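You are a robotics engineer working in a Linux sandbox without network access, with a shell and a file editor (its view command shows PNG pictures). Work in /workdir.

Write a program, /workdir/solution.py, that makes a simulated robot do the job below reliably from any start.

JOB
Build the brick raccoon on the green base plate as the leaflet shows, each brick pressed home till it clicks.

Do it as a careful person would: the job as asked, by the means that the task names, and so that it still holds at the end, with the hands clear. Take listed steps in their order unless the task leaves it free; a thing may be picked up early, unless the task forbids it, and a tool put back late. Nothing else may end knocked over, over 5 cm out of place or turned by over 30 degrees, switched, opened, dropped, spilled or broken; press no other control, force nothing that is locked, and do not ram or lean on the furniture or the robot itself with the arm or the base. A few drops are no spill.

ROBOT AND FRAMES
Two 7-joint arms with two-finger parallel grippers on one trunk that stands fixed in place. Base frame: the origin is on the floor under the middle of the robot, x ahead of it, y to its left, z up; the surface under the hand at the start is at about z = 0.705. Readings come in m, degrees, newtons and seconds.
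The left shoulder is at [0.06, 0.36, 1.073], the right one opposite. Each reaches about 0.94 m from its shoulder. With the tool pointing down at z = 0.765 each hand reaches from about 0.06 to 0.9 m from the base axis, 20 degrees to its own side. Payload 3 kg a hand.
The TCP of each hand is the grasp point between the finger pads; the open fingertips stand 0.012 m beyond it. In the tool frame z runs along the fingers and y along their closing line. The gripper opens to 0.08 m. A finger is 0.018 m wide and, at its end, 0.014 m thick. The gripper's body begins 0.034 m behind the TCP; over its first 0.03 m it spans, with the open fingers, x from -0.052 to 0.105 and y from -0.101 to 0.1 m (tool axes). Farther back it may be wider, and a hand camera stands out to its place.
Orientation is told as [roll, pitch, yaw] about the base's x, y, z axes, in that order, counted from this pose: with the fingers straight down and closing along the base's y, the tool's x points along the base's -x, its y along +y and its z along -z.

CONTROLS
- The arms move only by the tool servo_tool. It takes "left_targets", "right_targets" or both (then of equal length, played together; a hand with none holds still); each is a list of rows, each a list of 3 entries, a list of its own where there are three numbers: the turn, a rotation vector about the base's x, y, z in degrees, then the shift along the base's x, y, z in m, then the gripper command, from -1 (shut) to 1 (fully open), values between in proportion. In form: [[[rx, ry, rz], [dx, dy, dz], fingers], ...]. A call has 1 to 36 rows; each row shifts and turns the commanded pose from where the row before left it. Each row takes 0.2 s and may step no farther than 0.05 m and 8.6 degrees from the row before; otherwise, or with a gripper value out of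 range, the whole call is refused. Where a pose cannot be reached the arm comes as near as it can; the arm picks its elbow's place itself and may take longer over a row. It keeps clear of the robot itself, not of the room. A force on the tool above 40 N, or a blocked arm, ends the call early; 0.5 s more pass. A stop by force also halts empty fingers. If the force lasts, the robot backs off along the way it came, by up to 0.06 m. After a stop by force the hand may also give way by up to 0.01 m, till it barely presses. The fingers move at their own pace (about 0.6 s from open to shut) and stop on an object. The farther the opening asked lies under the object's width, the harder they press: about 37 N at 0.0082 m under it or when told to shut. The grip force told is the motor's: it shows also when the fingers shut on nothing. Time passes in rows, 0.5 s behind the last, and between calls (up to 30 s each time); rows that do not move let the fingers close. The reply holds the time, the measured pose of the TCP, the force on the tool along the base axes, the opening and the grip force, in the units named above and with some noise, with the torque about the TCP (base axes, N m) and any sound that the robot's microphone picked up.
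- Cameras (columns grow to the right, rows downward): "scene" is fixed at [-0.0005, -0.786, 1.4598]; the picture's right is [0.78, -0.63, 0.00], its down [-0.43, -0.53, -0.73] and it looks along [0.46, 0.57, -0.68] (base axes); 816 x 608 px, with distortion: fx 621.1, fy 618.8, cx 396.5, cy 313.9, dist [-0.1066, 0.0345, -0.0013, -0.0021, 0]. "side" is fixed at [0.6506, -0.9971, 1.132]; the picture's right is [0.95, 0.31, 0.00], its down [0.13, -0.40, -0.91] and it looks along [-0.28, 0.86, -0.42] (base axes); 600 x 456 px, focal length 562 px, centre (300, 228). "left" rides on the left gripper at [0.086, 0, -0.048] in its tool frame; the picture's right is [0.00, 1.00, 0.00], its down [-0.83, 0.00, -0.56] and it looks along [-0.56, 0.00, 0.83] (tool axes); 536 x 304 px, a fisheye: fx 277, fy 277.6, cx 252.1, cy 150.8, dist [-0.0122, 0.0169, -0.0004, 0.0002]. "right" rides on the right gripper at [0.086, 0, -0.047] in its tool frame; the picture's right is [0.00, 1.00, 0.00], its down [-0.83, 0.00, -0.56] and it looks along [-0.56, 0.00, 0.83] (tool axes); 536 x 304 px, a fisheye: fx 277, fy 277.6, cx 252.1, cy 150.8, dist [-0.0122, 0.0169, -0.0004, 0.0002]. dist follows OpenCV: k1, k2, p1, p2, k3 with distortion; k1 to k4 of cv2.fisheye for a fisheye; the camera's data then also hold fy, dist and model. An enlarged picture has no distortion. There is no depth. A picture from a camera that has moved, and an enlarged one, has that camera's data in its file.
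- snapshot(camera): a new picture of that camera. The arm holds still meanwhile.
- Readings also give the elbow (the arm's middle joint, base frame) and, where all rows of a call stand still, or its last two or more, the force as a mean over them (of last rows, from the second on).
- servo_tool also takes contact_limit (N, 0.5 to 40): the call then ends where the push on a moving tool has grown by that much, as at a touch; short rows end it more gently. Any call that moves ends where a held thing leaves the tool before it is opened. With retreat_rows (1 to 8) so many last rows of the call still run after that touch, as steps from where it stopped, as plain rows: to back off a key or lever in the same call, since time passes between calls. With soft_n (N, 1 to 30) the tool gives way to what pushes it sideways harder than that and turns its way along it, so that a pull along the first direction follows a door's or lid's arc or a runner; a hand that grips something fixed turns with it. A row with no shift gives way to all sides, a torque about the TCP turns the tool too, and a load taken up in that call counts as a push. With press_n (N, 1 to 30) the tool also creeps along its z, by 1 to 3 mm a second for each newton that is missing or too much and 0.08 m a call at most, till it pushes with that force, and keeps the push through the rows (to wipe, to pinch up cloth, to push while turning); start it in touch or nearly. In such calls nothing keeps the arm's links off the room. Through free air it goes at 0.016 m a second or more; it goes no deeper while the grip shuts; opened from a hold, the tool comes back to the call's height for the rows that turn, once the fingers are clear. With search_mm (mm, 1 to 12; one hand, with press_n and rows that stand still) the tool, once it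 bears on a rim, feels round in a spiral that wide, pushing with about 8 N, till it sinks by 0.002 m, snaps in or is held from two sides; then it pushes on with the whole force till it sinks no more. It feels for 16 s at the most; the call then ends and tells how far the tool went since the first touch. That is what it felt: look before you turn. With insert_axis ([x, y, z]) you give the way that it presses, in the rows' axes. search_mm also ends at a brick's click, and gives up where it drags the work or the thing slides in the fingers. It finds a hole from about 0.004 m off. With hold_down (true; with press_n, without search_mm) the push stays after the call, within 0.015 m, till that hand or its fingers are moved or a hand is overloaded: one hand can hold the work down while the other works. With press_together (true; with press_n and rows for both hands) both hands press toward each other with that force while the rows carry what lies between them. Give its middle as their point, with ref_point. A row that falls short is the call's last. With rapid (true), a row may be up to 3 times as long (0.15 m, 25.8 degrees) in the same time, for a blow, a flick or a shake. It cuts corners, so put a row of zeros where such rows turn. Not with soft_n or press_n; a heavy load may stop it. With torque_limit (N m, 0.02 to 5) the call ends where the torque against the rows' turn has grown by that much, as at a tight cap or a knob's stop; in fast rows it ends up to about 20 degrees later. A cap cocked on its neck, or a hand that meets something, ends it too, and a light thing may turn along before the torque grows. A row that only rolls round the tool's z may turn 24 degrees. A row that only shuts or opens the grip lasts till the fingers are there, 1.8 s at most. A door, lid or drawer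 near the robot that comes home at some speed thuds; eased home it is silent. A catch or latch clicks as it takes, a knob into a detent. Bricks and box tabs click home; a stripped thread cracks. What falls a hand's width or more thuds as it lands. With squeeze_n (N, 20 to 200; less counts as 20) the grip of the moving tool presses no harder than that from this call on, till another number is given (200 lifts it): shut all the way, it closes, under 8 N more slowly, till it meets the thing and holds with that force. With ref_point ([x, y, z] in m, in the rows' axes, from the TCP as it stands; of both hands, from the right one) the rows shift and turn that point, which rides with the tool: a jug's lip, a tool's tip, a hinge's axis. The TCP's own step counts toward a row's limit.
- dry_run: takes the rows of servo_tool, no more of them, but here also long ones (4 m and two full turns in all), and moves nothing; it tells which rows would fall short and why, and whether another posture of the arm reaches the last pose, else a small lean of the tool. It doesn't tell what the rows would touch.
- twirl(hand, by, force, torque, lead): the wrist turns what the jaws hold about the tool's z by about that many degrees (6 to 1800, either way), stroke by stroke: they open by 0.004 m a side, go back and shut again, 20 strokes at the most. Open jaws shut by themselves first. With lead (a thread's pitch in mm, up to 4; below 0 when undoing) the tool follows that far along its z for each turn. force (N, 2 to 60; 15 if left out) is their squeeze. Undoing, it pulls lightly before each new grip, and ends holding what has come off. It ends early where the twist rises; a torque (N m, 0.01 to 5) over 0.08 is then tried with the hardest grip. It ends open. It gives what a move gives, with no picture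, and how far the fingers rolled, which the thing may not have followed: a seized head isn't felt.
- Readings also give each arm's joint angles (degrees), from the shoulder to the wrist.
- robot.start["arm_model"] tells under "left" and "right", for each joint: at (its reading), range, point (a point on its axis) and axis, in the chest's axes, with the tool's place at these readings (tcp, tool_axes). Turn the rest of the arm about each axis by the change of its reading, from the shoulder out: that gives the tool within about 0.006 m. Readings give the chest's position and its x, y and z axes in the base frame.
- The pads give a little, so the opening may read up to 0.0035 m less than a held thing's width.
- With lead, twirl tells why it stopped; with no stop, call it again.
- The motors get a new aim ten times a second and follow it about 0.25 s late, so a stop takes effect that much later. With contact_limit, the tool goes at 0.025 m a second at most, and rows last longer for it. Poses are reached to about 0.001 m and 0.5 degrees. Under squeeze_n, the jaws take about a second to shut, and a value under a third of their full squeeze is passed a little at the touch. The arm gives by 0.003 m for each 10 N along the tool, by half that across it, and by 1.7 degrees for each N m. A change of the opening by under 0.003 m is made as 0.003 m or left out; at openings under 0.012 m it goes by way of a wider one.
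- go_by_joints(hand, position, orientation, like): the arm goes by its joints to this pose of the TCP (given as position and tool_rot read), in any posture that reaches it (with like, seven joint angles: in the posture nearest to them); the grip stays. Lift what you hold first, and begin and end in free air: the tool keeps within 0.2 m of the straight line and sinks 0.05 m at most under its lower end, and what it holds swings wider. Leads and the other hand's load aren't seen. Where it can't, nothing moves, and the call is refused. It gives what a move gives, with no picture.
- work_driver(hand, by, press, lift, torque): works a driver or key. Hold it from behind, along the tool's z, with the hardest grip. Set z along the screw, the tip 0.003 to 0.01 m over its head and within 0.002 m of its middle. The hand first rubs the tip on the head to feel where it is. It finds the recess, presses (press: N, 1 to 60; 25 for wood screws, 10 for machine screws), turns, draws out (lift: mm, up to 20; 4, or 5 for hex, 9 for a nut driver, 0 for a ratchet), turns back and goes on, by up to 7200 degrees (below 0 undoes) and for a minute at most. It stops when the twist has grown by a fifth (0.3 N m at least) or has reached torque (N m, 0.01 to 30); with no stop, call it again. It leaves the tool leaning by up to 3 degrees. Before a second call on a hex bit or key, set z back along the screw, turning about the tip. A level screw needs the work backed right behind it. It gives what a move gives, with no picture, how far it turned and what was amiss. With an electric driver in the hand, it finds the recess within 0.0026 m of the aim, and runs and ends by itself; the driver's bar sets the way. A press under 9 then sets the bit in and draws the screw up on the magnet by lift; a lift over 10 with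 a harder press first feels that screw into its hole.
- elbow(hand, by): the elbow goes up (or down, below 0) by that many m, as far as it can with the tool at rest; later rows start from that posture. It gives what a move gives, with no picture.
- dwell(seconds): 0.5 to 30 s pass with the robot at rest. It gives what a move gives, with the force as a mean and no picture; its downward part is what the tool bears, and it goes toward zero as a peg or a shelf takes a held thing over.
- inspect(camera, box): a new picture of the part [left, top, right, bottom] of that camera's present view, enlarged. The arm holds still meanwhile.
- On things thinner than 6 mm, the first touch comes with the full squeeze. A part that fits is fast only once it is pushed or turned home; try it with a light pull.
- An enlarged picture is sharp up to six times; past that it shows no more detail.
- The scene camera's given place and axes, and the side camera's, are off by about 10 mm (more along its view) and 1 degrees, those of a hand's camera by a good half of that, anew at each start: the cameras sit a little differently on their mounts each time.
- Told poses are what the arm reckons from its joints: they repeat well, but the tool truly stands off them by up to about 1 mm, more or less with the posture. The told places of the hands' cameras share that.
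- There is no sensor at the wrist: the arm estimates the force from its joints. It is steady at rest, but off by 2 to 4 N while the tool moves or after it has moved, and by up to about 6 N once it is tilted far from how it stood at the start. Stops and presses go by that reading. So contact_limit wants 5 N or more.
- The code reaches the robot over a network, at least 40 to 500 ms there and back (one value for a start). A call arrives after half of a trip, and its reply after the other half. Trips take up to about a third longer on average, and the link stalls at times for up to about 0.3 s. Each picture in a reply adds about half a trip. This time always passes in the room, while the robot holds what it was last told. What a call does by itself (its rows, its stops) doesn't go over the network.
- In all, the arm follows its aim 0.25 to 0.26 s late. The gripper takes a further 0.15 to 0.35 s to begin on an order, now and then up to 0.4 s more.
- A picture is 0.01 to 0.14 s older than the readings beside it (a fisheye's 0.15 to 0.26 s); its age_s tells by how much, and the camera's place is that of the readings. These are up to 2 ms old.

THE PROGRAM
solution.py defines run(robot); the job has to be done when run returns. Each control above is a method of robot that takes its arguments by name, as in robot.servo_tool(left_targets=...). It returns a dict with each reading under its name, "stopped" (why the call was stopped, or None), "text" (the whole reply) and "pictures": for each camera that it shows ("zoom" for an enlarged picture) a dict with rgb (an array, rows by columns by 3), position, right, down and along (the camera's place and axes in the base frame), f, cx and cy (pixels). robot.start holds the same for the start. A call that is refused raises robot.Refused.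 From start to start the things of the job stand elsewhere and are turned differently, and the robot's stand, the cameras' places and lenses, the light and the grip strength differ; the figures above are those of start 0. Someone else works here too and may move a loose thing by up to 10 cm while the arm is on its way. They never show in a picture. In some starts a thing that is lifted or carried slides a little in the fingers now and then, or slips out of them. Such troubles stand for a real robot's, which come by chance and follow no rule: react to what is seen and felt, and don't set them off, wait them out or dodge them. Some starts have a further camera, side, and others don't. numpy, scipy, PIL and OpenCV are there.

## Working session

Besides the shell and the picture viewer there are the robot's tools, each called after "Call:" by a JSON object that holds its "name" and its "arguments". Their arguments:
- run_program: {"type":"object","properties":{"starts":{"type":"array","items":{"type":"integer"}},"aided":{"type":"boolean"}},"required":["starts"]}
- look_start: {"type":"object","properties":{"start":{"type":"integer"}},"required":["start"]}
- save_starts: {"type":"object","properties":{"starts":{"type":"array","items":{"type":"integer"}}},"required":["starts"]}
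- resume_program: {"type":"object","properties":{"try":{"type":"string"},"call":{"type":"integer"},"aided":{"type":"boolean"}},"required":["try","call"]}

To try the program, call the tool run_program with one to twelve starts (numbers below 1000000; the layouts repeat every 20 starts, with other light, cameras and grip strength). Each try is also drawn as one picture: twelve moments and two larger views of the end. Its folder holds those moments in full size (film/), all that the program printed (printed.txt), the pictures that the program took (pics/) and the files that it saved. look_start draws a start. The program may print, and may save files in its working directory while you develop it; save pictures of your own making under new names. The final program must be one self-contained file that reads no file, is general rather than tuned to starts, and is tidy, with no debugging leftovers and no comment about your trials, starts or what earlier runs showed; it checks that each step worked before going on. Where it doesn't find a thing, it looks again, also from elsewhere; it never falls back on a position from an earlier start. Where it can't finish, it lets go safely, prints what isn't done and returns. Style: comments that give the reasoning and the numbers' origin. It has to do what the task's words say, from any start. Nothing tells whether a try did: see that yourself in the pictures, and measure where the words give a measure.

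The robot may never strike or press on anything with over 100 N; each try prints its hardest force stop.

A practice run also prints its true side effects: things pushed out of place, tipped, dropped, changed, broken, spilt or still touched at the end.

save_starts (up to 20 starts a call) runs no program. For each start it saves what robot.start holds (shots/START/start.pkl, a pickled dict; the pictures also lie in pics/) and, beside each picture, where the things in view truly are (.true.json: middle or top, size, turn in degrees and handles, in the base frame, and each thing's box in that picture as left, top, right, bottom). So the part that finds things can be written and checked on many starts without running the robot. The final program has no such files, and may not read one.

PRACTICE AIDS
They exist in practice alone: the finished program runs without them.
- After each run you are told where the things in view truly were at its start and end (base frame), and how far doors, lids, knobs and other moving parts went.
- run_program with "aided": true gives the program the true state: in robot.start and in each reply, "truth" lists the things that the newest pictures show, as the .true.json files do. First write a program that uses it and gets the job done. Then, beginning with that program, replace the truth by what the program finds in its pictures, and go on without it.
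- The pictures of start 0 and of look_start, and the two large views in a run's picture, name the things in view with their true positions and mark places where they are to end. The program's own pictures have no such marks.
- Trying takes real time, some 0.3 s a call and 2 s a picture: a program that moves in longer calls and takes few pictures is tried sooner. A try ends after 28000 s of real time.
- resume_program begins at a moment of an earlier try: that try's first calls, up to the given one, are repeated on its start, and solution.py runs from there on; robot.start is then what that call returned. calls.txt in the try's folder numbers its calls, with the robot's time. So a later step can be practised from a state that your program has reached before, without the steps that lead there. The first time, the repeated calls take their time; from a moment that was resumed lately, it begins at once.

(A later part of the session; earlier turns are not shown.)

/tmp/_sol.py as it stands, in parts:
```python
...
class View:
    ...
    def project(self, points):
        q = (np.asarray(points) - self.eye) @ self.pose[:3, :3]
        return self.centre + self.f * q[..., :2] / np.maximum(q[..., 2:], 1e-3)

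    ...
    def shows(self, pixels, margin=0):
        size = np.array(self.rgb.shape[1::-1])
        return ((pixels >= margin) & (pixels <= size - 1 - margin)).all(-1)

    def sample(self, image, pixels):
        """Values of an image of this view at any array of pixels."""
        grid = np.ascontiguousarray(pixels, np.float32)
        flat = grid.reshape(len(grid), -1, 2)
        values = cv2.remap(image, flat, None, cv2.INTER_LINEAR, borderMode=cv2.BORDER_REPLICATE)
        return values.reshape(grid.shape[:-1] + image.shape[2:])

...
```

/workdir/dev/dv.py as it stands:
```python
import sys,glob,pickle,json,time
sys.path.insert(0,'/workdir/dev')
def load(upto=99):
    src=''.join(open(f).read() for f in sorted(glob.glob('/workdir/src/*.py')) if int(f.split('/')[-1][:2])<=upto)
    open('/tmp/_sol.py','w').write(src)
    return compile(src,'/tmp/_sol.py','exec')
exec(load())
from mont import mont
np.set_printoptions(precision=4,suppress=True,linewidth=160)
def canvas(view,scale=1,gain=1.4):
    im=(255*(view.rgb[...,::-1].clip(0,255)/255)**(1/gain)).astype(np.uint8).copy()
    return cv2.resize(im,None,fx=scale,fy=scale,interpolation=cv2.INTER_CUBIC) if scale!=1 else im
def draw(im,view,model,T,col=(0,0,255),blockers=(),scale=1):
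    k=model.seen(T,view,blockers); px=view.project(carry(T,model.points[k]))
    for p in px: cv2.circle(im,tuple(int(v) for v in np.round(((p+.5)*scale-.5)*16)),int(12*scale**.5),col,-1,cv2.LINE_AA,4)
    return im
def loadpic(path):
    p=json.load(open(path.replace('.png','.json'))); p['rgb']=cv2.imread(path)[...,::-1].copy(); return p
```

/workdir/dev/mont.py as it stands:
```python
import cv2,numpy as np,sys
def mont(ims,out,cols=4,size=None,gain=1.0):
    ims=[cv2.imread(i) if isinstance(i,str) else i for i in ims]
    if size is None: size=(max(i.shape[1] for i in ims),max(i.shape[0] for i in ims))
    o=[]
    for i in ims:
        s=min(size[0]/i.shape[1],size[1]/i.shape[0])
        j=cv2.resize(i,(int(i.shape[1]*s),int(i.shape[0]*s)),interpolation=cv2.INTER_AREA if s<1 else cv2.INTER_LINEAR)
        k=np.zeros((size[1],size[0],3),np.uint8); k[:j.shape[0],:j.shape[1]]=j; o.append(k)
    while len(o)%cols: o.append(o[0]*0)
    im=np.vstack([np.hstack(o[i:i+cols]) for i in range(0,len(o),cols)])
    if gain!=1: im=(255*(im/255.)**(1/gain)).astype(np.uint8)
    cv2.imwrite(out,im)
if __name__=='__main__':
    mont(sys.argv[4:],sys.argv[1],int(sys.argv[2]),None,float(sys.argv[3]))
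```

Call:
{"name": "run_program", "arguments": {"starts": [0,10,11,12,13,14,15,16,17,18,19], "aided": true}}

```text
start 0: the program ran to its end; ended at 61 s after 36 calls; force stops 0; side effects: none; picture: runs/011_start0/film.png
truly, at the start (base frame, m): green base plate middle [0.493, -0.032, 0.71], turned -173.0 degrees; black two-by-three brick middle [0.528, -0.317, 0.722], turned -102.0 degrees; black two-by-three brick middle [0.343, -0.54, 0.717], turned -131.0 degrees; grey two-by-two brick middle [0.479, 0.221, 0.722], turned 87.0 degrees; grey two-by-six brick middle [0.344, -0.103, 0.717], turned -93.0 degrees; black two-by-two brick middle [0.401, 0.326, 0.722], turned 68.0 degrees; grey two-by-two brick middle [0.538, 0.461, 0.717], turned 53.0 degrees; white two-by-two brick middle [0.534, -0.559, 0.717], turned 149.0 degrees; grey two-by-two brick middle [0.528, -0.422, 0.722], turned -105.0 degrees; grey two-by-two brick middle [0.414, -0.14, 0.717], turned 142.0 degrees; grey two-by-two sloped brick middle [0.457, 0.409, 0.717], turned -2.0 degrees; white two-by-two brick middle [0.439, 0.476, 0.717], turned -57.0 degrees; grey two-by-two sloped brick middle [0.466, -0.433, 0.722], turned -163.0 degrees; black two-by-two sloped brick middle [0.444, -0.351, 0.722], turned 61.0 degrees; white two-by-six brick middle [0.542, 0.191, 0.722], turned -89.0 degrees; black two-by-two brick middle [0.542, -0.374, 0.722], turned 90.0 degrees
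truly, at the end (base frame, m): green base plate middle [0.493, -0.032, 0.71], turned -173.0 degrees; black two-by-three brick middle [0.528, -0.317, 0.722], turned -102.0 degrees; black two-by-three brick middle [0.343, -0.54, 0.717], turned -131.0 degrees; grey two-by-two brick middle [0.479, 0.221, 0.722], turned 87.0 degrees; grey two-by-six brick middle [0.344, -0.103, 0.717], turned -93.0 degrees; black two-by-two brick middle [0.401, 0.326, 0.722], turned 68.0 degrees; grey two-by-two brick middle [0.538, 0.461, 0.717], turned 53.0 degrees; white two-by-two brick middle [0.534, -0.559, 0.717], turned 149.0 degrees; grey two-by-two brick middle [0.528, -0.422, 0.722], turned -105.0 degrees; grey two-by-two brick middle [0.414, -0.14, 0.717], turned 142.0 degrees; grey two-by-two sloped brick middle [0.457, 0.409, 0.717], turned -2.0 degrees; white two-by-two brick middle [0.439, 0.476, 0.717], turned -57.0 degrees; grey two-by-two sloped brick middle [0.466, -0.433, 0.722], turned -163.0 degrees; black two-by-two sloped brick middle [0.444, -0.351, 0.722], turned 61.0 degrees; white two-by-six brick middle [0.542, 0.191, 0.722], turned -89.0 degrees; black two-by-two brick middle [0.542, -0.374, 0.722], turned 90.0 degrees

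start 10: the program ran to its end; ended at 69 s after 36 calls; force stops 0; side effects: none; picture: runs/011_start10/film.png
truly, at the start (base frame, m): green base plate middle [0.659, 0.022, 0.71], turned 153.0 degrees; black two-by-three brick middle [0.64, -0.253, 0.722], turned -91.0 degrees; black two-by-three brick middle [0.618, -0.379, 0.722], turned 5.0 degrees; grey two-by-two brick middle [0.579, 0.271, 0.722], turned 87.0 degrees; grey two-by-six brick middle [0.511, -0.214, 0.722], turned 89.0 degrees; black two-by-two brick middle [0.426, 0.331, 0.717], turned -90.0 degrees; grey two-by-two brick middle [0.566, 0.486, 0.717], turned 2.0 degrees; white two-by-two brick middle [0.52, -0.063, 0.717], turned -42.0 degrees; grey two-by-two brick middle [0.642, -0.32, 0.722], turned -159.0 degrees; grey two-by-two brick middle [0.641, -0.178, 0.722], turned -94.0 degrees; grey two-by-two sloped brick middle [0.479, 0.523, 0.717], turned -45.0 degrees; white two-by-two brick middle [0.435, 0.14, 0.717], turned 50.0 degrees; grey two-by-two sloped brick middle [0.543, -0.378, 0.722], turned -84.0 degrees; black two-by-two sloped brick middle [0.573, -0.309, 0.722], turned 94.0 degrees; white two-by-six brick middle [0.642, 0.241, 0.722], turned -89.0 degrees; black two-by-two brick middle [0.509, -0.301, 0.722], turned -100.0 degrees
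truly, at the end (base frame, m): green base plate middle [0.659, 0.022, 0.71], turned 153.0 degrees; black two-by-three brick middle [0.64, -0.253, 0.722], turned -91.0 degrees; black two-by-three brick middle [0.618, -0.379, 0.722], turned 5.0 degrees; grey two-by-two brick middle [0.579, 0.271, 0.722], turned 87.0 degrees; grey two-by-six brick middle [0.511, -0.214, 0.722], turned 89.0 degrees; black two-by-two brick middle [0.426, 0.331, 0.717], turned -90.0 degrees; grey two-by-two brick middle [0.566, 0.486, 0.717], turned 2.0 degrees; white two-by-two brick middle [0.52, -0.063, 0.717], turned -42.0 degrees; grey two-by-two brick middle [0.642, -0.32, 0.722], turned -159.0 degrees; grey two-by-two brick middle [0.641, -0.178, 0.722], turned -94.0 degrees; grey two-by-two sloped brick middle [0.479, 0.523, 0.717], turned -45.0 degrees; white two-by-two brick middle [0.435, 0.14, 0.717], turned 50.0 degrees; grey two-by-two sloped brick middle [0.543, -0.378, 0.722], turned -84.0 degrees; black two-by-two sloped brick middle [0.573, -0.309, 0.722], turned 94.0 degrees; white two-by-six brick middle [0.642, 0.241, 0.722], turned -89.0 degrees; black two-by-two brick middle [0.509, -0.301, 0.722], turned -100.0 degrees

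start 11: the program ran to its end; ended at 66 s after 36 calls; force stops 0; side effects: none; picture: runs/011_start11/film.png
truly, at the start (base frame, m): green base plate middle [0.709, 0.011, 0.71], turned -148.0 degrees; black two-by-three brick middle [0.69, -0.253, 0.722], turned -91.0 degrees; black two-by-three brick middle [0.549, -0.193, 0.722], turned -85.0 degrees; grey two-by-two brick middle [0.629, 0.271, 0.722], turned 87.0 degrees; grey two-by-six brick middle [0.502, -0.022, 0.717], turned -80.0 degrees; black two-by-two brick middle [0.697, 0.333, 0.722], turned -91.0 degrees; grey two-by-two brick middle [0.545, 0.457, 0.717], turned -4.0 degrees; white two-by-two brick middle [0.686, -0.412, 0.722], turned -139.0 degrees; grey two-by-two brick middle [0.56, -0.411, 0.722], turned 140.0 degrees; grey two-by-two brick middle [0.583, -0.048, 0.717], turned 7.0 degrees; grey two-by-two sloped brick middle [0.681, 0.466, 0.717], turned -156.0 degrees; white two-by-two brick middle [0.482, 0.358, 0.717], turned -40.0 degrees; grey two-by-two sloped brick middle [0.484, -0.356, 0.717], turned -161.0 degrees; black two-by-two sloped brick middle [0.623, -0.309, 0.722], turned 94.0 degrees; white two-by-six brick middle [0.692, 0.241, 0.722], turned -89.0 degrees; black two-by-two brick middle [0.565, -0.474, 0.717], turned 14.0 degrees
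truly, at the end (base frame, m): green base plate middle [0.709, 0.011, 0.71], turned -148.0 degrees; black two-by-three brick middle [0.69, -0.253, 0.722], turned -91.0 degrees; black two-by-three brick middle [0.549, -0.193, 0.722], turned -85.0 degrees; grey two-by-two brick middle [0.629, 0.271, 0.722], turned 87.0 degrees; grey two-by-six brick middle [0.502, -0.022, 0.717], turned -80.0 degrees; black two-by-two brick middle [0.697, 0.333, 0.722], turned -91.0 degrees; grey two-by-two brick middle [0.545, 0.457, 0.717], turned -4.0 degrees; white two-by-two brick middle [0.686, -0.412, 0.722], turned -139.0 degrees; grey two-by-two brick middle [0.56, -0.411, 0.722], turned 140.0 degrees; grey two-by-two brick middle [0.583, -0.048, 0.717], turned 7.0 degrees; grey two-by-two sloped brick middle [0.681, 0.466, 0.717], turned -156.0 degrees; white two-by-two brick middle [0.482, 0.358, 0.717], turned -40.0 degrees; grey two-by-two sloped brick middle [0.484, -0.356, 0.717], turned -161.0 degrees; black two-by-two sloped brick middle [0.623, -0.309, 0.722], turned 94.0 degrees; white two-by-six brick middle [0.692, 0.241, 0.722], turned -89.0 degrees; black two-by-two brick middle [0.565, -0.474, 0.717], turned 14.0 degrees
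short right [0.6986 0.0173 0.8536] 0.002088232233699084 0.04319702046797547 ["right joints allow a turn about the tool's z of: [70.0, -280.0]"]
short right [ 0.6703 -0.2888  1.01  ] 0.0021933705896645824 0.09614365403219138 ["right joints allow a turn about the tool's z of: [120.0, -220.0]"]
short right [ 0.6703 -0.4988  1.01  ] 0.002145863754713998 0.08648782330038118 ["right joints allow a turn about the tool's z of: [140.0, -200.0]"]
short right [ 0.7303 -0.2388  1.05  ] 0.00239344752915433 0.09841047293011118 ["right joints allow a turn about the tool's z of: [120.0, -230.0]"]

start 12: the program ran to its end; ended at 62 s after 36 calls; force stops 0; side effects: none; picture: runs/011_start12/film.png
truly, at the start (base frame, m): green base plate middle [0.658, 0.077, 0.71], turned 28.0 degrees; black two-by-three brick middle [0.64, -0.203, 0.722], turned -91.0 degrees; black two-by-three brick middle [0.676, -0.272, 0.722], turned -121.0 degrees; grey two-by-two brick middle [0.579, 0.321, 0.722], turned 87.0 degrees; grey two-by-six brick middle [0.531, -0.146, 0.722], turned -176.0 degrees; black two-by-two brick middle [0.529, 0.282, 0.722], turned -84.0 degrees; grey two-by-two brick middle [0.653, 0.582, 0.717], turned 13.0 degrees; white two-by-two brick middle [0.514, -0.472, 0.717], turned 139.0 degrees; grey two-by-two brick middle [0.664, -0.347, 0.722], turned 175.0 degrees; grey two-by-two brick middle [0.641, -0.128, 0.722], turned -94.0 degrees; grey two-by-two sloped brick middle [0.524, 0.417, 0.722], turned 177.0 degrees; white two-by-two brick middle [0.577, 0.26, 0.722], turned 89.0 degrees; grey two-by-two sloped brick middle [0.571, -0.349, 0.722], turned -127.0 degrees; black two-by-two sloped brick middle [0.573, -0.259, 0.722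], turned 94.0 degrees; white two-by-six brick middle [0.642, 0.291, 0.722], turned -89.0 degrees; black two-by-two brick middle [0.529, -0.06, 0.717], turned -173.0 degrees
truly, at the end (base frame, m): green base plate middle [0.658, 0.077, 0.71], turned 28.0 degrees; black two-by-three brick middle [0.64, -0.203, 0.722], turned -91.0 degrees; black two-by-three brick middle [0.676, -0.272, 0.722], turned -121.0 degrees; grey two-by-two brick middle [0.579, 0.321, 0.722], turned 87.0 degrees; grey two-by-six brick middle [0.531, -0.146, 0.722], turned -176.0 degrees; black two-by-two brick middle [0.529, 0.282, 0.722], turned -84.0 degrees; grey two-by-two brick middle [0.653, 0.582, 0.717], turned 13.0 degrees; white two-by-two brick middle [0.514, -0.472, 0.717], turned 139.0 degrees; grey two-by-two brick middle [0.664, -0.347, 0.722], turned 175.0 degrees; grey two-by-two brick middle [0.641, -0.128, 0.722], turned -94.0 degrees; grey two-by-two sloped brick middle [0.524, 0.417, 0.722], turned 177.0 degrees; white two-by-two brick middle [0.577, 0.26, 0.722], turned 89.0 degrees; grey two-by-two sloped brick middle [0.571, -0.349, 0.722], turned -127.0 degrees; black two-by-two sloped brick middle [0.573, -0.259, 0.722], turned 94.0 degrees; white two-by-six brick middle [0.642, 0.291, 0.722], turned -89.0 degrees; black two-by-two brick middle [0.529, -0.06, 0.717], turned -173.0 degrees
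short left [0.618  0.3766 1.01  ] 0.0024457236430963187 0.14944797183663805 ["left joints allow a turn about the tool's z of: [210.0, -120.0]"]
short left [0.618  0.5866 1.01  ] 0.002018684891682387 0.11276378099567708 ["left joints allow a turn about the tool's z of: [190.0, -170.0]"]
short left [0.678  0.3266 1.05  ] 0.002132517795947551 0.15727075802172585 ["left joints allow a turn about the tool's z of: [210.0, -120.0]"]
short left [0.42 0.5  1.05] 0.0027874719729532945 0.3687597586192296 ["left joints allow a turn about the tool's z of: [240.0, -190.0]"]
short right [0.6254 0.0124 0.8356] 0.002206032523096449 0.16357703486509145 ["right joints allow a turn about the tool's z of: [180.0, -210.0]"]

start 13: the program ran to its end; ended at 67 s after 36 calls; force stops 0; side effects: none; picture: runs/011_start13/film.png
truly, at the start (base frame, m): green base plate middle [0.638, -0.093, 0.71], turned -27.0 degrees; black two-by-three brick middle [0.64, -0.303, 0.722], turned -91.0 degrees; black two-by-three brick middle [0.649, -0.382, 0.722], turned -148.0 degrees; grey two-by-two brick middle [0.587, 0.272, 0.722], turned 8.0 degrees; grey two-by-six brick middle [0.437, -0.172, 0.717], turned -99.0 degrees; black two-by-two brick middle [0.616, 0.497, 0.717], turned 126.0 degrees; grey two-by-two brick middle [0.515, 0.436, 0.717], turned 16.0 degrees; white two-by-two brick middle [0.535, -0.515, 0.717], turned 135.0 degrees; grey two-by-two brick middle [0.493, -0.015, 0.717], turned 136.0 degrees; grey two-by-two brick middle [0.497, -0.128, 0.717], turned -103.0 degrees; grey two-by-two sloped brick middle [0.432, 0.37, 0.717], turned -133.0 degrees; white two-by-two brick middle [0.52, 0.359, 0.722], turned -64.0 degrees; grey two-by-two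 sloped brick middle [0.541, -0.215, 0.722], turned 23.0 degrees; black two-by-two sloped brick middle [0.558, -0.355, 0.722], turned 17.0 degrees; white two-by-six brick middle [0.642, 0.191, 0.722], turned -89.0 degrees; black two-by-two brick middle [0.625, -0.221, 0.722], turned 19.0 degrees
truly, at the end (base frame, m): green base plate middle [0.638, -0.093, 0.71], turned -27.0 degrees; black two-by-three brick middle [0.64, -0.303, 0.722], turned -91.0 degrees; black two-by-three brick middle [0.649, -0.382, 0.722], turned -148.0 degrees; grey two-by-two brick middle [0.587, 0.272, 0.722], turned 8.0 degrees; grey two-by-six brick middle [0.437, -0.172, 0.717], turned -99.0 degrees; black two-by-two brick middle [0.616, 0.497, 0.717], turned 126.0 degrees; grey two-by-two brick middle [0.515, 0.436, 0.717], turned 16.0 degrees; white two-by-two brick middle [0.535, -0.515, 0.717], turned 135.0 degrees; grey two-by-two brick middle [0.493, -0.015, 0.717], turned 136.0 degrees; grey two-by-two brick middle [0.497, -0.128, 0.717], turned -103.0 degrees; grey two-by-two sloped brick middle [0.432, 0.37, 0.717], turned -133.0 degrees; white two-by-two brick middle [0.52, 0.359, 0.722], turned -64.0 degrees; grey two-by-two sloped brick middle [0.541, -0.215, 0.722], turned 23.0 degrees; black two-by-two sloped brick middle [0.558, -0.355, 0.722], turned 17.0 degrees; white two-by-six brick middle [0.642, 0.191, 0.722], turned -89.0 degrees; black two-by-two brick middle [0.625, -0.221, 0.722], turned 19.0 degrees

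start 14: the program ran to its end; ended at 75 s after 36 calls; force stops 0; side effects: none; picture: runs/011_start14/film.png
truly, at the start (base frame, m): green base plate middle [0.74, -0.028, 0.71], turned 123.0 degrees; black two-by-three brick middle [0.74, -0.303, 0.722], turned -91.0 degrees; black two-by-three brick middle [0.675, -0.446, 0.722], turned -171.0 degrees; grey two-by-two brick middle [0.679, 0.221, 0.722], turned 87.0 degrees; grey two-by-six brick middle [0.593, -0.282, 0.722], turned 69.0 degrees; black two-by-two brick middle [0.602, 0.159, 0.722], turned -116.0 degrees; grey two-by-two brick middle [0.533, 0.288, 0.717], turned 48.0 degrees; white two-by-two brick middle [0.729, -0.551, 0.717], turned -126.0 degrees; grey two-by-two brick middle [0.531, 0.055, 0.717], turned -68.0 degrees; grey two-by-two brick middle [0.612, -0.126, 0.717], turned -47.0 degrees; grey two-by-two sloped brick middle [0.609, 0.463, 0.717], turned 35.0 degrees; white two-by-two brick middle [0.609, 0.24, 0.722], turned -37.0 degrees; grey two-by-two sloped brick middle [0.578, -0.571, 0.717], turned 150.0 degrees; black two-by-two sloped brick middle [0.673, -0.359, 0.722], turned 94.0 degrees; white two-by-six brick middle [0.742, 0.191, 0.722], turned -89.0 degrees; black two-by-two brick middle [0.745, -0.445, 0.722], turned 127.0 degrees
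truly, at the end (base frame, m): green base plate middle [0.74, -0.028, 0.71], turned 123.0 degrees; black two-by-three brick middle [0.74, -0.303, 0.722], turned -91.0 degrees; black two-by-three brick middle [0.675, -0.446, 0.722], turned -171.0 degrees; grey two-by-two brick middle [0.679, 0.221, 0.722], turned 87.0 degrees; grey two-by-six brick middle [0.593, -0.282, 0.722], turned 69.0 degrees; black two-by-two brick middle [0.602, 0.159, 0.722], turned -116.0 degrees; grey two-by-two brick middle [0.533, 0.288, 0.717], turned 48.0 degrees; white two-by-two brick middle [0.729, -0.551, 0.717], turned -126.0 degrees; grey two-by-two brick middle [0.531, 0.055, 0.717], turned -68.0 degrees; grey two-by-two brick middle [0.612, -0.126, 0.717], turned -47.0 degrees; grey two-by-two sloped brick middle [0.609, 0.463, 0.717], turned 35.0 degrees; white two-by-two brick middle [0.609, 0.24, 0.722], turned -37.0 degrees; grey two-by-two sloped brick middle [0.578, -0.571, 0.717], turned 150.0 degrees; black two-by-two sloped brick middle [0.673, -0.359, 0.722], turned 94.0 degrees; white two-by-six brick middle [0.742, 0.191, 0.722], turned -89.0 degrees; black two-by-two brick middle [0.745, -0.445, 0.722], turned 127.0 degrees

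start 15: the program ran to its end; ended at 63 s after 36 calls; force stops 0; side effects: none; picture: runs/011_start15/film.png
truly, at the start (base frame, m): green base plate middle [0.522, 0.06, 0.71], turned 77.0 degrees; black two-by-three brick middle [0.535, -0.274, 0.722], turned 81.0 degrees; black two-by-three brick middle [0.563, -0.36, 0.722], turned -155.0 degrees; grey two-by-two brick middle [0.479, 0.321, 0.722], turned 87.0 degrees; grey two-by-six brick middle [0.39, 0.076, 0.717], turned 180.0 degrees; black two-by-two brick middle [0.537, 0.569, 0.717], turned -104.0 degrees; grey two-by-two brick middle [0.438, 0.439, 0.722], turned 175.0 degrees; white two-by-two brick middle [0.389, -0.273, 0.722], turned 141.0 degrees; grey two-by-two brick middle [0.394, -0.445, 0.717], turned -98.0 degrees; grey two-by-two brick middle [0.503, -0.125, 0.722], turned -54.0 degrees; grey two-by-two sloped brick middle [0.366, 0.53, 0.717], turned 8.0 degrees; white two-by-two brick middle [0.329, 0.434, 0.717], turned -171.0 degrees; grey two-by-two sloped brick middle [0.496, -0.449, 0.717], turned -42.0 degrees; black two-by-two sloped brick middle [0.473, -0.259, 0.722], turned 94.0 degrees; white two-by-six brick middle [0.541, 0.291, 0.722], turned -89.0 degrees; black two-by-two brick middle [0.444, -0.144, 0.722], turned -121.0 degrees
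truly, at the end (base frame, m): green base plate middle [0.522, 0.06, 0.71], turned 77.0 degrees; black two-by-three brick middle [0.535, -0.274, 0.722], turned 81.0 degrees; black two-by-three brick middle [0.563, -0.36, 0.722], turned -155.0 degrees; grey two-by-two brick middle [0.479, 0.321, 0.722], turned 87.0 degrees; grey two-by-six brick middle [0.39, 0.076, 0.717], turned 180.0 degrees; black two-by-two brick middle [0.537, 0.569, 0.717], turned -104.0 degrees; grey two-by-two brick middle [0.438, 0.439, 0.722], turned 175.0 degrees; white two-by-two brick middle [0.389, -0.273, 0.722], turned 141.0 degrees; grey two-by-two brick middle [0.394, -0.445, 0.717], turned -98.0 degrees; grey two-by-two brick middle [0.503, -0.125, 0.722], turned -54.0 degrees; grey two-by-two sloped brick middle [0.366, 0.53, 0.717], turned 8.0 degrees; white two-by-two brick middle [0.329, 0.434, 0.717], turned -171.0 degrees; grey two-by-two sloped brick middle [0.496, -0.449, 0.717], turned -42.0 degrees; black two-by-two sloped brick middle [0.473, -0.259, 0.722], turned 94.0 degrees; white two-by-six brick middle [0.541, 0.291, 0.722], turned -89.0 degrees; black two-by-two brick middle [0.444, -0.144, 0.722], turned -121.0 degrees
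short right [0.4637 0.0894 0.8394] 0.002137848438414056 0.1662264383950226 ["right joints allow a turn about the tool's z of: [120.0, -270.0]"]
short right [ 0.4806 -0.0301  1.01  ] 0.002092514966343387 0.1887574489165481 ["right joints allow a turn about the tool's z of: [90.0, -240.0]"]
short right [ 0.4806 -0.2401  1.01  ] 0.0021791018394695556 0.2672935711628755 ["right joints allow a turn about the tool's z of: [100.0, -220.0]"]

start 16: the program ran to its end; ended at 61 s after 36 calls; force stops 0; side effects: none; picture: runs/011_start16/film.png
truly, at the start (base frame, m): green base plate middle [0.724, 0.123, 0.71], turned 53.0 degrees; black two-by-three brick middle [0.74, -0.153, 0.722], turned -91.0 degrees; black two-by-three brick middle [0.563, -0.006, 0.717], turned -19.0 degrees; grey two-by-two brick middle [0.694, 0.358, 0.722], turned -79.0 degrees; grey two-by-six brick middle [0.567, 0.099, 0.717], turned 141.0 degrees; black two-by-two brick middle [0.722, 0.498, 0.722], turned 115.0 degrees; grey two-by-two brick middle [0.711, 0.589, 0.717], turned -165.0 degrees; white two-by-two brick middle [0.684, -0.381, 0.717], turned -179.0 degrees; grey two-by-two brick middle [0.672, -0.081, 0.722], turned -87.0 degrees; grey two-by-two brick middle [0.607, -0.079, 0.722], turned 98.0 degrees; grey two-by-two sloped brick middle [0.627, 0.587, 0.717], turned -12.0 degrees; white two-by-two brick middle [0.641, 0.306, 0.722], turned 9.0 degrees; grey two-by-two sloped brick middle [0.763, -0.23, 0.722], turned -176.0 degrees; black two-by-two sloped brick middle [0.683, -0.228, 0.722], turned -124.0 degrees; white two-by-six brick middle [0.741, 0.341, 0.722], turned -89.0 degrees; black two-by-two brick middle [0.596, -0.426,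 0.717], turned 22.0 degrees
truly, at the end (base frame, m): green base plate middle [0.724, 0.123, 0.71], turned 53.0 degrees; black two-by-three brick middle [0.74, -0.153, 0.722], turned -91.0 degrees; black two-by-three brick middle [0.563, -0.006, 0.717], turned -19.0 degrees; grey two-by-two brick middle [0.694, 0.358, 0.722], turned -79.0 degrees; grey two-by-six brick middle [0.567, 0.099, 0.717], turned 141.0 degrees; black two-by-two brick middle [0.722, 0.498, 0.722], turned 115.0 degrees; grey two-by-two brick middle [0.711, 0.589, 0.717], turned -165.0 degrees; white two-by-two brick middle [0.684, -0.381, 0.717], turned -179.0 degrees; grey two-by-two brick middle [0.672, -0.081, 0.722], turned -87.0 degrees; grey two-by-two brick middle [0.607, -0.079, 0.722], turned 98.0 degrees; grey two-by-two sloped brick middle [0.627, 0.587, 0.717], turned -12.0 degrees; white two-by-two brick middle [0.641, 0.306, 0.722], turned 9.0 degrees; grey two-by-two sloped brick middle [0.763, -0.23, 0.722], turned -176.0 degrees; black two-by-two sloped brick middle [0.683, -0.228, 0.722], turned -124.0 degrees; white two-by-six brick middle [0.741, 0.341, 0.722], turned -89.0 degrees; black two-by-two brick middle [0.596, -0.426, 0.717], turned 22.0 degrees
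short left [0.42 0.5  1.05] 0.0022449944320643896 0.3687471630788086 ["left joints allow a turn about the tool's z of: [240.0, -190.0]"]

start 17: the program ran to its end; ended at 57 s after 36 calls; force stops 0; side effects: none; picture: runs/011_start17/film.png
truly, at the start (base frame, m): green base plate middle [0.602, -0.022, 0.71], turned -68.0 degrees; black two-by-three brick middle [0.59, -0.253, 0.722], turned -91.0 degrees; black two-by-three brick middle [0.399, -0.488, 0.717], turned -86.0 degrees; grey two-by-two brick middle [0.529, 0.271, 0.722], turned 87.0 degrees; grey two-by-six brick middle [0.486, -0.179, 0.722], turned 22.0 degrees; black two-by-two brick middle [0.579, 0.517, 0.717], turned -102.0 degrees; grey two-by-two brick middle [0.481, 0.391, 0.722], turned -9.0 degrees; white two-by-two brick middle [0.602, -0.386, 0.722], turned 55.0 degrees; grey two-by-two brick middle [0.401, -0.031, 0.717], turned -160.0 degrees; grey two-by-two brick middle [0.438, 0.049, 0.717], turned -28.0 degrees; grey two-by-two sloped brick middle [0.501, 0.202, 0.722], turned 167.0 degrees; white two-by-two brick middle [0.389, 0.136, 0.717], turned -163.0 degrees; grey two-by-two sloped brick middle [0.481, -0.41, 0.722], turned 115.0 degrees; black two-by-two sloped brick middle [0.517, -0.326, 0.722], turned -29.0 degrees; white two-by-six brick middle [0.592, 0.241, 0.722], turned -89.0 degrees; black two-by-two brick middle [0.478, -0.007, 0.717], turned 169.0 degrees
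truly, at the end (base frame, m): green base plate middle [0.602, -0.022, 0.71], turned -68.0 degrees; black two-by-three brick middle [0.59, -0.253, 0.722], turned -91.0 degrees; black two-by-three brick middle [0.399, -0.488, 0.717], turned -86.0 degrees; grey two-by-two brick middle [0.529, 0.271, 0.722], turned 87.0 degrees; grey two-by-six brick middle [0.486, -0.179, 0.722], turned 22.0 degrees; black two-by-two brick middle [0.579, 0.517, 0.717], turned -102.0 degrees; grey two-by-two brick middle [0.481, 0.391, 0.722], turned -9.0 degrees; white two-by-two brick middle [0.602, -0.386, 0.722], turned 55.0 degrees; grey two-by-two brick middle [0.401, -0.031, 0.717], turned -160.0 degrees; grey two-by-two brick middle [0.438, 0.049, 0.717], turned -28.0 degrees; grey two-by-two sloped brick middle [0.501, 0.202, 0.722], turned 167.0 degrees; white two-by-two brick middle [0.389, 0.136, 0.717], turned -163.0 degrees; grey two-by-two sloped brick middle [0.481, -0.41, 0.722], turned 115.0 degrees; black two-by-two sloped brick middle [0.517, -0.326, 0.722], turned -29.0 degrees; white two-by-six brick middle [0.592, 0.241, 0.722], turned -89.0 degrees; black two-by-two brick middle [0.478, -0.007, 0.717], turned 169.0 degrees

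start 18: the program ran to its end; ended at 56 s after 36 calls; force stops 0; side effects: none; picture: runs/011_start18/film.png
truly, at the start (base frame, m): green base plate middle [0.697, -0.062, 0.71], turned 28.0 degrees; black two-by-three brick middle [0.69, -0.303, 0.722], turned -91.0 degrees; black two-by-three brick middle [0.679, -0.429, 0.722], turned -179.0 degrees; grey two-by-two brick middle [0.629, 0.221, 0.722], turned 87.0 degrees; grey two-by-six brick middle [0.582, -0.231, 0.722], turned -168.0 degrees; black two-by-two brick middle [0.644, 0.471, 0.717], turned 160.0 degrees; grey two-by-two brick middle [0.602, 0.367, 0.722], turned -171.0 degrees; white two-by-two brick middle [0.48, -0.461, 0.717], turned -54.0 degrees; grey two-by-two brick middle [0.536, -0.002, 0.717], turned 18.0 degrees; grey two-by-two brick middle [0.537, -0.081, 0.717], turned -79.0 degrees; grey two-by-two sloped brick middle [0.563, 0.454, 0.717], turned 118.0 degrees; white two-by-two brick middle [0.579, 0.171, 0.722], turned -18.0 degrees; grey two-by-two sloped brick middle [0.537, -0.402, 0.722], turned -64.0 degrees; black two-by-two sloped brick middle [0.623, -0.359, 0.722], turned 94.0 degrees; white two-by-six brick middle [0.692, 0.191, 0.722], turned -89.0 degrees; black two-by-two brick middle [0.539, -0.142, 0.717], turned -100.0 degrees
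truly, at the end (base frame, m): green base plate middle [0.697, -0.062, 0.71], turned 28.0 degrees; black two-by-three brick middle [0.69, -0.303, 0.722], turned -91.0 degrees; black two-by-three brick middle [0.679, -0.429, 0.722], turned -179.0 degrees; grey two-by-two brick middle [0.629, 0.221, 0.722], turned 87.0 degrees; grey two-by-six brick middle [0.582, -0.231, 0.722], turned -168.0 degrees; black two-by-two brick middle [0.644, 0.471, 0.717], turned 160.0 degrees; grey two-by-two brick middle [0.602, 0.367, 0.722], turned -171.0 degrees; white two-by-two brick middle [0.48, -0.461, 0.717], turned -54.0 degrees; grey two-by-two brick middle [0.536, -0.002, 0.717], turned 18.0 degrees; grey two-by-two brick middle [0.537, -0.081, 0.717], turned -79.0 degrees; grey two-by-two sloped brick middle [0.563, 0.454, 0.717], turned 118.0 degrees; white two-by-two brick middle [0.579, 0.171, 0.722], turned -18.0 degrees; grey two-by-two sloped brick middle [0.537, -0.402, 0.722], turned -64.0 degrees; black two-by-two sloped brick middle [0.623, -0.359, 0.722], turned 94.0 degrees; white two-by-six brick middle [0.692, 0.191, 0.722], turned -89.0 degrees; black two-by-two brick middle [0.539, -0.142, 0.717], turned -100.0 degrees
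short left [0.42 0.5  1.05] 0.0023790754506741053 0.36887757772446234 ["left joints allow a turn about the tool's z of: [240.0, -190.0]"]

start 19: the program ran to its end; ended at 61 s after 36 calls; force stops 0; side effects: none; picture: runs/011_start19/film.png
truly, at the start (base frame, m): green base plate middle [0.695, 0.045, 0.71], turned -155.0 degrees; black two-by-three brick middle [0.69, -0.253, 0.722], turned -91.0 degrees; black two-by-three brick middle [0.586, -0.187, 0.722], turned 132.0 degrees; grey two-by-two brick middle [0.629, 0.271, 0.722], turned 87.0 degrees; grey two-by-six brick middle [0.695, -0.18, 0.722], turned 154.0 degrees; black two-by-two brick middle [0.528, 0.5, 0.717], turned 32.0 degrees; grey two-by-two brick middle [0.486, 0.346, 0.717], turned 176.0 degrees; white two-by-two brick middle [0.627, -0.371, 0.722], turned 87.0 degrees; grey two-by-two brick middle [0.524, -0.091, 0.717], turned -44.0 degrees; grey two-by-two brick middle [0.541, 0.079, 0.717], turned 162.0 degrees; grey two-by-two sloped brick middle [0.707, 0.542, 0.717], turned 53.0 degrees; white two-by-two brick middle [0.627, 0.21, 0.722], turned 89.0 degrees; grey two-by-two sloped brick middle [0.557, -0.284, 0.722], turned 155.0 degrees; black two-by-two sloped brick middle [0.623, -0.309, 0.722], turned 94.0 degrees; white two-by-six brick middle [0.692, 0.241, 0.722], turned -89.0 degrees; black two-by-two brick middle [0.705, -0.386, 0.722], turned 173.0 degrees
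truly, at the end (base frame, m): green base plate middle [0.695, 0.045, 0.71], turned -155.0 degrees; black two-by-three brick middle [0.69, -0.253, 0.722], turned -91.0 degrees; black two-by-three brick middle [0.586, -0.187, 0.722], turned 132.0 degrees; grey two-by-two brick middle [0.629, 0.271, 0.722], turned 87.0 degrees; grey two-by-six brick middle [0.695, -0.18, 0.722], turned 154.0 degrees; black two-by-two brick middle [0.528, 0.5, 0.717], turned 32.0 degrees; grey two-by-two brick middle [0.486, 0.346, 0.717], turned 176.0 degrees; white two-by-two brick middle [0.627, -0.371, 0.722], turned 87.0 degrees; grey two-by-two brick middle [0.524, -0.091, 0.717], turned -44.0 degrees; grey two-by-two brick middle [0.541, 0.079, 0.717], turned 162.0 degrees; grey two-by-two sloped brick middle [0.707, 0.542, 0.717], turned 53.0 degrees; white two-by-two brick middle [0.627, 0.21, 0.722], turned 89.0 degrees; grey two-by-two sloped brick middle [0.557, -0.284, 0.722], turned 155.0 degrees; black two-by-two sloped brick middle [0.623, -0.309, 0.722], turned 94.0 degrees; white two-by-six brick middle [0.692, 0.241, 0.722], turned -89.0 degrees; black two-by-two brick middle [0.705, -0.386, 0.722], turned 173.0 degrees
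```

```bash
cd /workdir/dev && cat > sv.py <<'EOF'
from dv import *
import os
def survey(s):
    f=f'/workdir/runs/011_start{s}/survey.pkl'
    if not os.path.exists(f): f=f'/workdir/runs/010_start{s}/survey.pkl'
    d=pickle.load(open(f,'rb'))
    def mk(x):
        v=object.__new__(View); v.__dict__.update(x); v.rgb=v.rgb.astype(np.float32); return v
    d['survey']=[mk(x) for x in d['survey']]
    for k in ('far_left','far_right'): d[k]=mk(d[k])
    return d
def grid(ims,cols):
    while len(ims)%cols: ims=ims+[np.zeros_like(ims[0])]
    return np.vstack([np.hstack(ims[i:i+cols]) for i in range(0,len(ims),cols)])
if __name__=='__main__':
    d=survey(int(sys.argv[1]))
    V=d['survey']
    cv2.imwrite('/workdir/view/a.png',grid([canvas(v,gain=1) for v in [V[2],V[1],V[0],d['far_left'],V[3],V[4],V[5],d['far_right']]],4))
    print(d['truth'][:3])
EOF
python sv.py 12; cat stats.py; cat /workdir/shots/12/pics/000_scene.true.json | head -c 1500
```

```text
[{'name': 'green base plate', 'centre': [0.658, 0.077, 0.71], 'size': [0.16, 0.096, 0.011], 'yaw': 28.0, 'tilt': 0, 'foot_top_z': [0.705, 0.716]}, {'name': 'black two-by-three brick', 'centre': [0.64, -0.203, 0.722], 'size': [0.048, 0.032, 0.023], 'yaw': -91.0, 'tilt': 0, 'foot_top_z': [0.71, 0.733]}, {'name': 'black two-by-three brick', 'centre': [0.676, -0.272, 0.722], 'size': [0.048, 0.032, 0.023], 'yaw': -121.0, 'tilt': 0, 'foot_top_z': [0.71, 0.733]}]
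import json,numpy as np,glob
import cv2
def truth(s):
    th={}
    for f in glob.glob(f'/workdir/shots/{s}/pics/*.true.json'):
        for x in json.load(open(f))['things']: th[(x['name'],tuple(x['centre']))]=x
    return list(th.values())
def poly(t):
    a=np.radians(t['yaw']); R=np.array([[np.cos(a),-np.sin(a)],[np.sin(a),np.cos(a)]])
    return np.array(t['centre'][:2])+(np.array([[1,1],[-1,1],[-1,-1],[1,-1]])*np.array(t['size'][:2])/2)@R.T
def gap(a,b):
    return min(min(-cv2.pointPolygonTest((q*1000).astype(np.float32),(float(p[0]*1000),float(p[1]*1000)),True) for p in pp) for pp,q in ((a,b),(b,a)))
if __name__=='__main__':
  for s in range(20):
    T=truth(s); pl=[t for t in T if 'plate' in t['name']][0]; B=[t for t in T if 'brick' in t['name']]
    c=np.array([t['centre'] for t in B]); 
    g=[min(gap(poly(a),poly(b)) for b in B if b is not a) for a in B]
    gp=sorted(gap(poly(a),poly(pl)) for a in B)
    rl=np.hypot(c[:,0]-.06,c[:,1]-.36); rr=np.hypot(c[:,0]-.06,c[:,1]+.36)
    p=pl['centre']
    print(s,p[:2],pl['yaw'],'x',c[:,0].min(),c[:,0].max(),'y',c[:,1].min(),c[:,1].max(),'gaps',np.round(sorted(g)[:6:2]),'toplate',np.round(gp[:3]),'reach brick %.2f plate L %.2f R %.2f'%(np.minimum(rl,rr).max(),np.hypot(p[0]-.06,p[1]-.36),np.hypot(p[0]-.06,p[1]+.36)),set(t['tilt'] for t in B),set(t['foot_top_z'][0] for t in B))
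{"time_s": 0.0, "things": [{"name": "green base plate", "centre": [0.658, 0.077, 0.71], "size": [0.16, 0.096, 0.011], "yaw": 28.0, "tilt": 0, "foot_top_z": [0.705, 0.716], "box": [319, 246, 406, 283]}, {"name": "black two-by-three brick", "centre": [0.64, -0.203, 0.722], "size": [0.048, 0.032, 0.023], "yaw": -91.0, "tilt": 0, "foot_top_z": [0.71, 0.733], "box": [429, 186, 452, 203]}, {"name": "black two-by-three brick", "centre": [0.676, -0.272, 0.722], "size": [0.048, 0.032, 0.023], "yaw": -121.0, "tilt": 0, "foot_top_z": [0.71, 0.733], "box": [429, 169, 454, 188]}, {"name": "grey two-by-two brick", "centre": [0.579, 0.321, 0.722], "size": [0.032, 0.032, 0.023], "yaw": 87.0, "tilt": 0, "foot_top_z": [0.71, 0.733], "box": [306, 340, 334, 367]}, {"name": "grey two-by-six brick", "centre": [0.531, -0.146, 0.722], "size": [0.096, 0.032, 0.023], "yaw": -176.0, "tilt": 0, "foot_top_z": [0.71, 0.733], "box": [450, 210, 499, 238]}, {"name": "black two-by-two brick", "centre": [0.529, 0.282, 0.722], "size": [0.032, 0.032, 0.023], "yaw": -84.0, "tilt": 0, "foot_top_z": [0.71, 0.733], "box": [346, 337, 372, 364]}, {"name": "grey two-by-two brick", "centre": [0.653, 0.582, 0.717], "size": [0.032, 0.032, 0.023], "yaw": 13.0, "tilt": 0, "foot_top_z": [0.705, 0.728], "box": [152, 433, 186, 464]}, {"name": "white two-by-two brick", "centre": [0.514, -0.472, 0.717], "size": [0.032, 0.032, 0.023], "yaw": 139.0, "tilt": 0, "foot_top_z": [0.705, 0.728], "box": [529, 156, 548, 171]}, {"name": "g
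```

View /workdir/view/a.png

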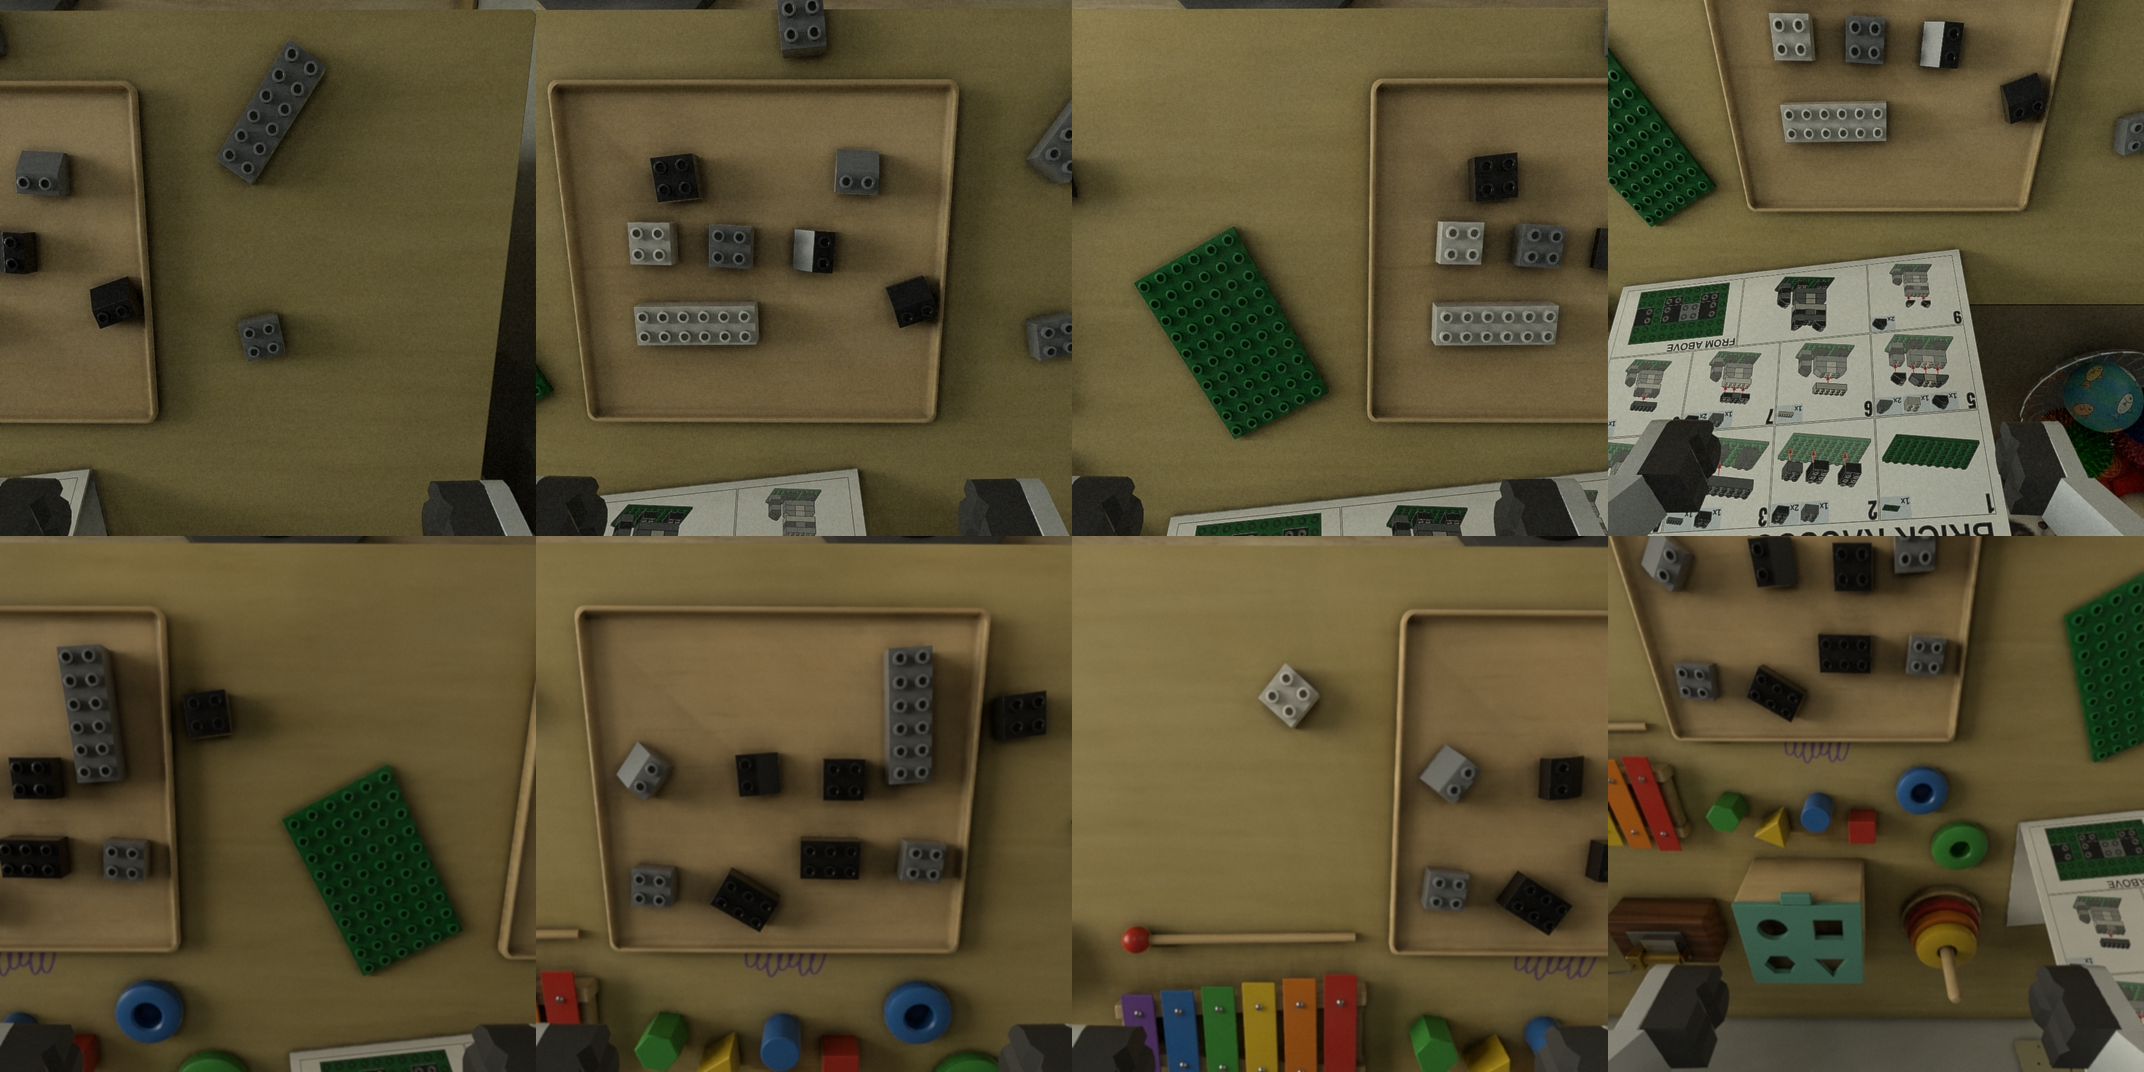

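```bash
cd /workdir/dev && cat > t3.py <<'EOF'
from sv import *
def ortho(v,z,x0,x1,y0,y1,res=0.001):
    xs=np.arange(x1,x0,-res); ys=np.arange(y1,y0,-res)
    P=np.stack(np.broadcast_arrays(xs[:,None],ys[None,:],z),-1)
    px=v.project(P); im=v.sample(v.rgb,px); im[~v.shows(px)]=0
    return im
if __name__=='__main__':
    ims=[]
    for s in (12,0,3,14):
        d=survey(s); P=d['cal']['left'][1][:3,3]; print(P,d['cal']['right'][1][:3,3])
        acc=0;w=0
        for v in d['survey']:
            o=ortho(v,P[2]+0.012,P[0]-0.3,P[0]+0.2,-0.8,0.8,0.001); m=(o.sum(2,keepdims=True)>0)*1.0
            acc=acc+o*m; w=w+m
        ims.append((acc/np.maximum(w,1))[...,::-1].astype(np.uint8))
    cv2.imwrite('/workdir/view/a.png',np.vstack(ims))
EOF
python t3.py
```

```text
[0.658  0.0766 0.705 ] [0.6569 0.0773 0.7046]
[ 0.492  -0.0323  0.7051] [ 0.4929 -0.032   0.705 ]
[ 0.6913 -0.0153  0.7047] [ 0.6907 -0.0157  0.705 ]
[ 0.7394 -0.0281  0.7044] [ 0.7396 -0.0286  0.7053]
```

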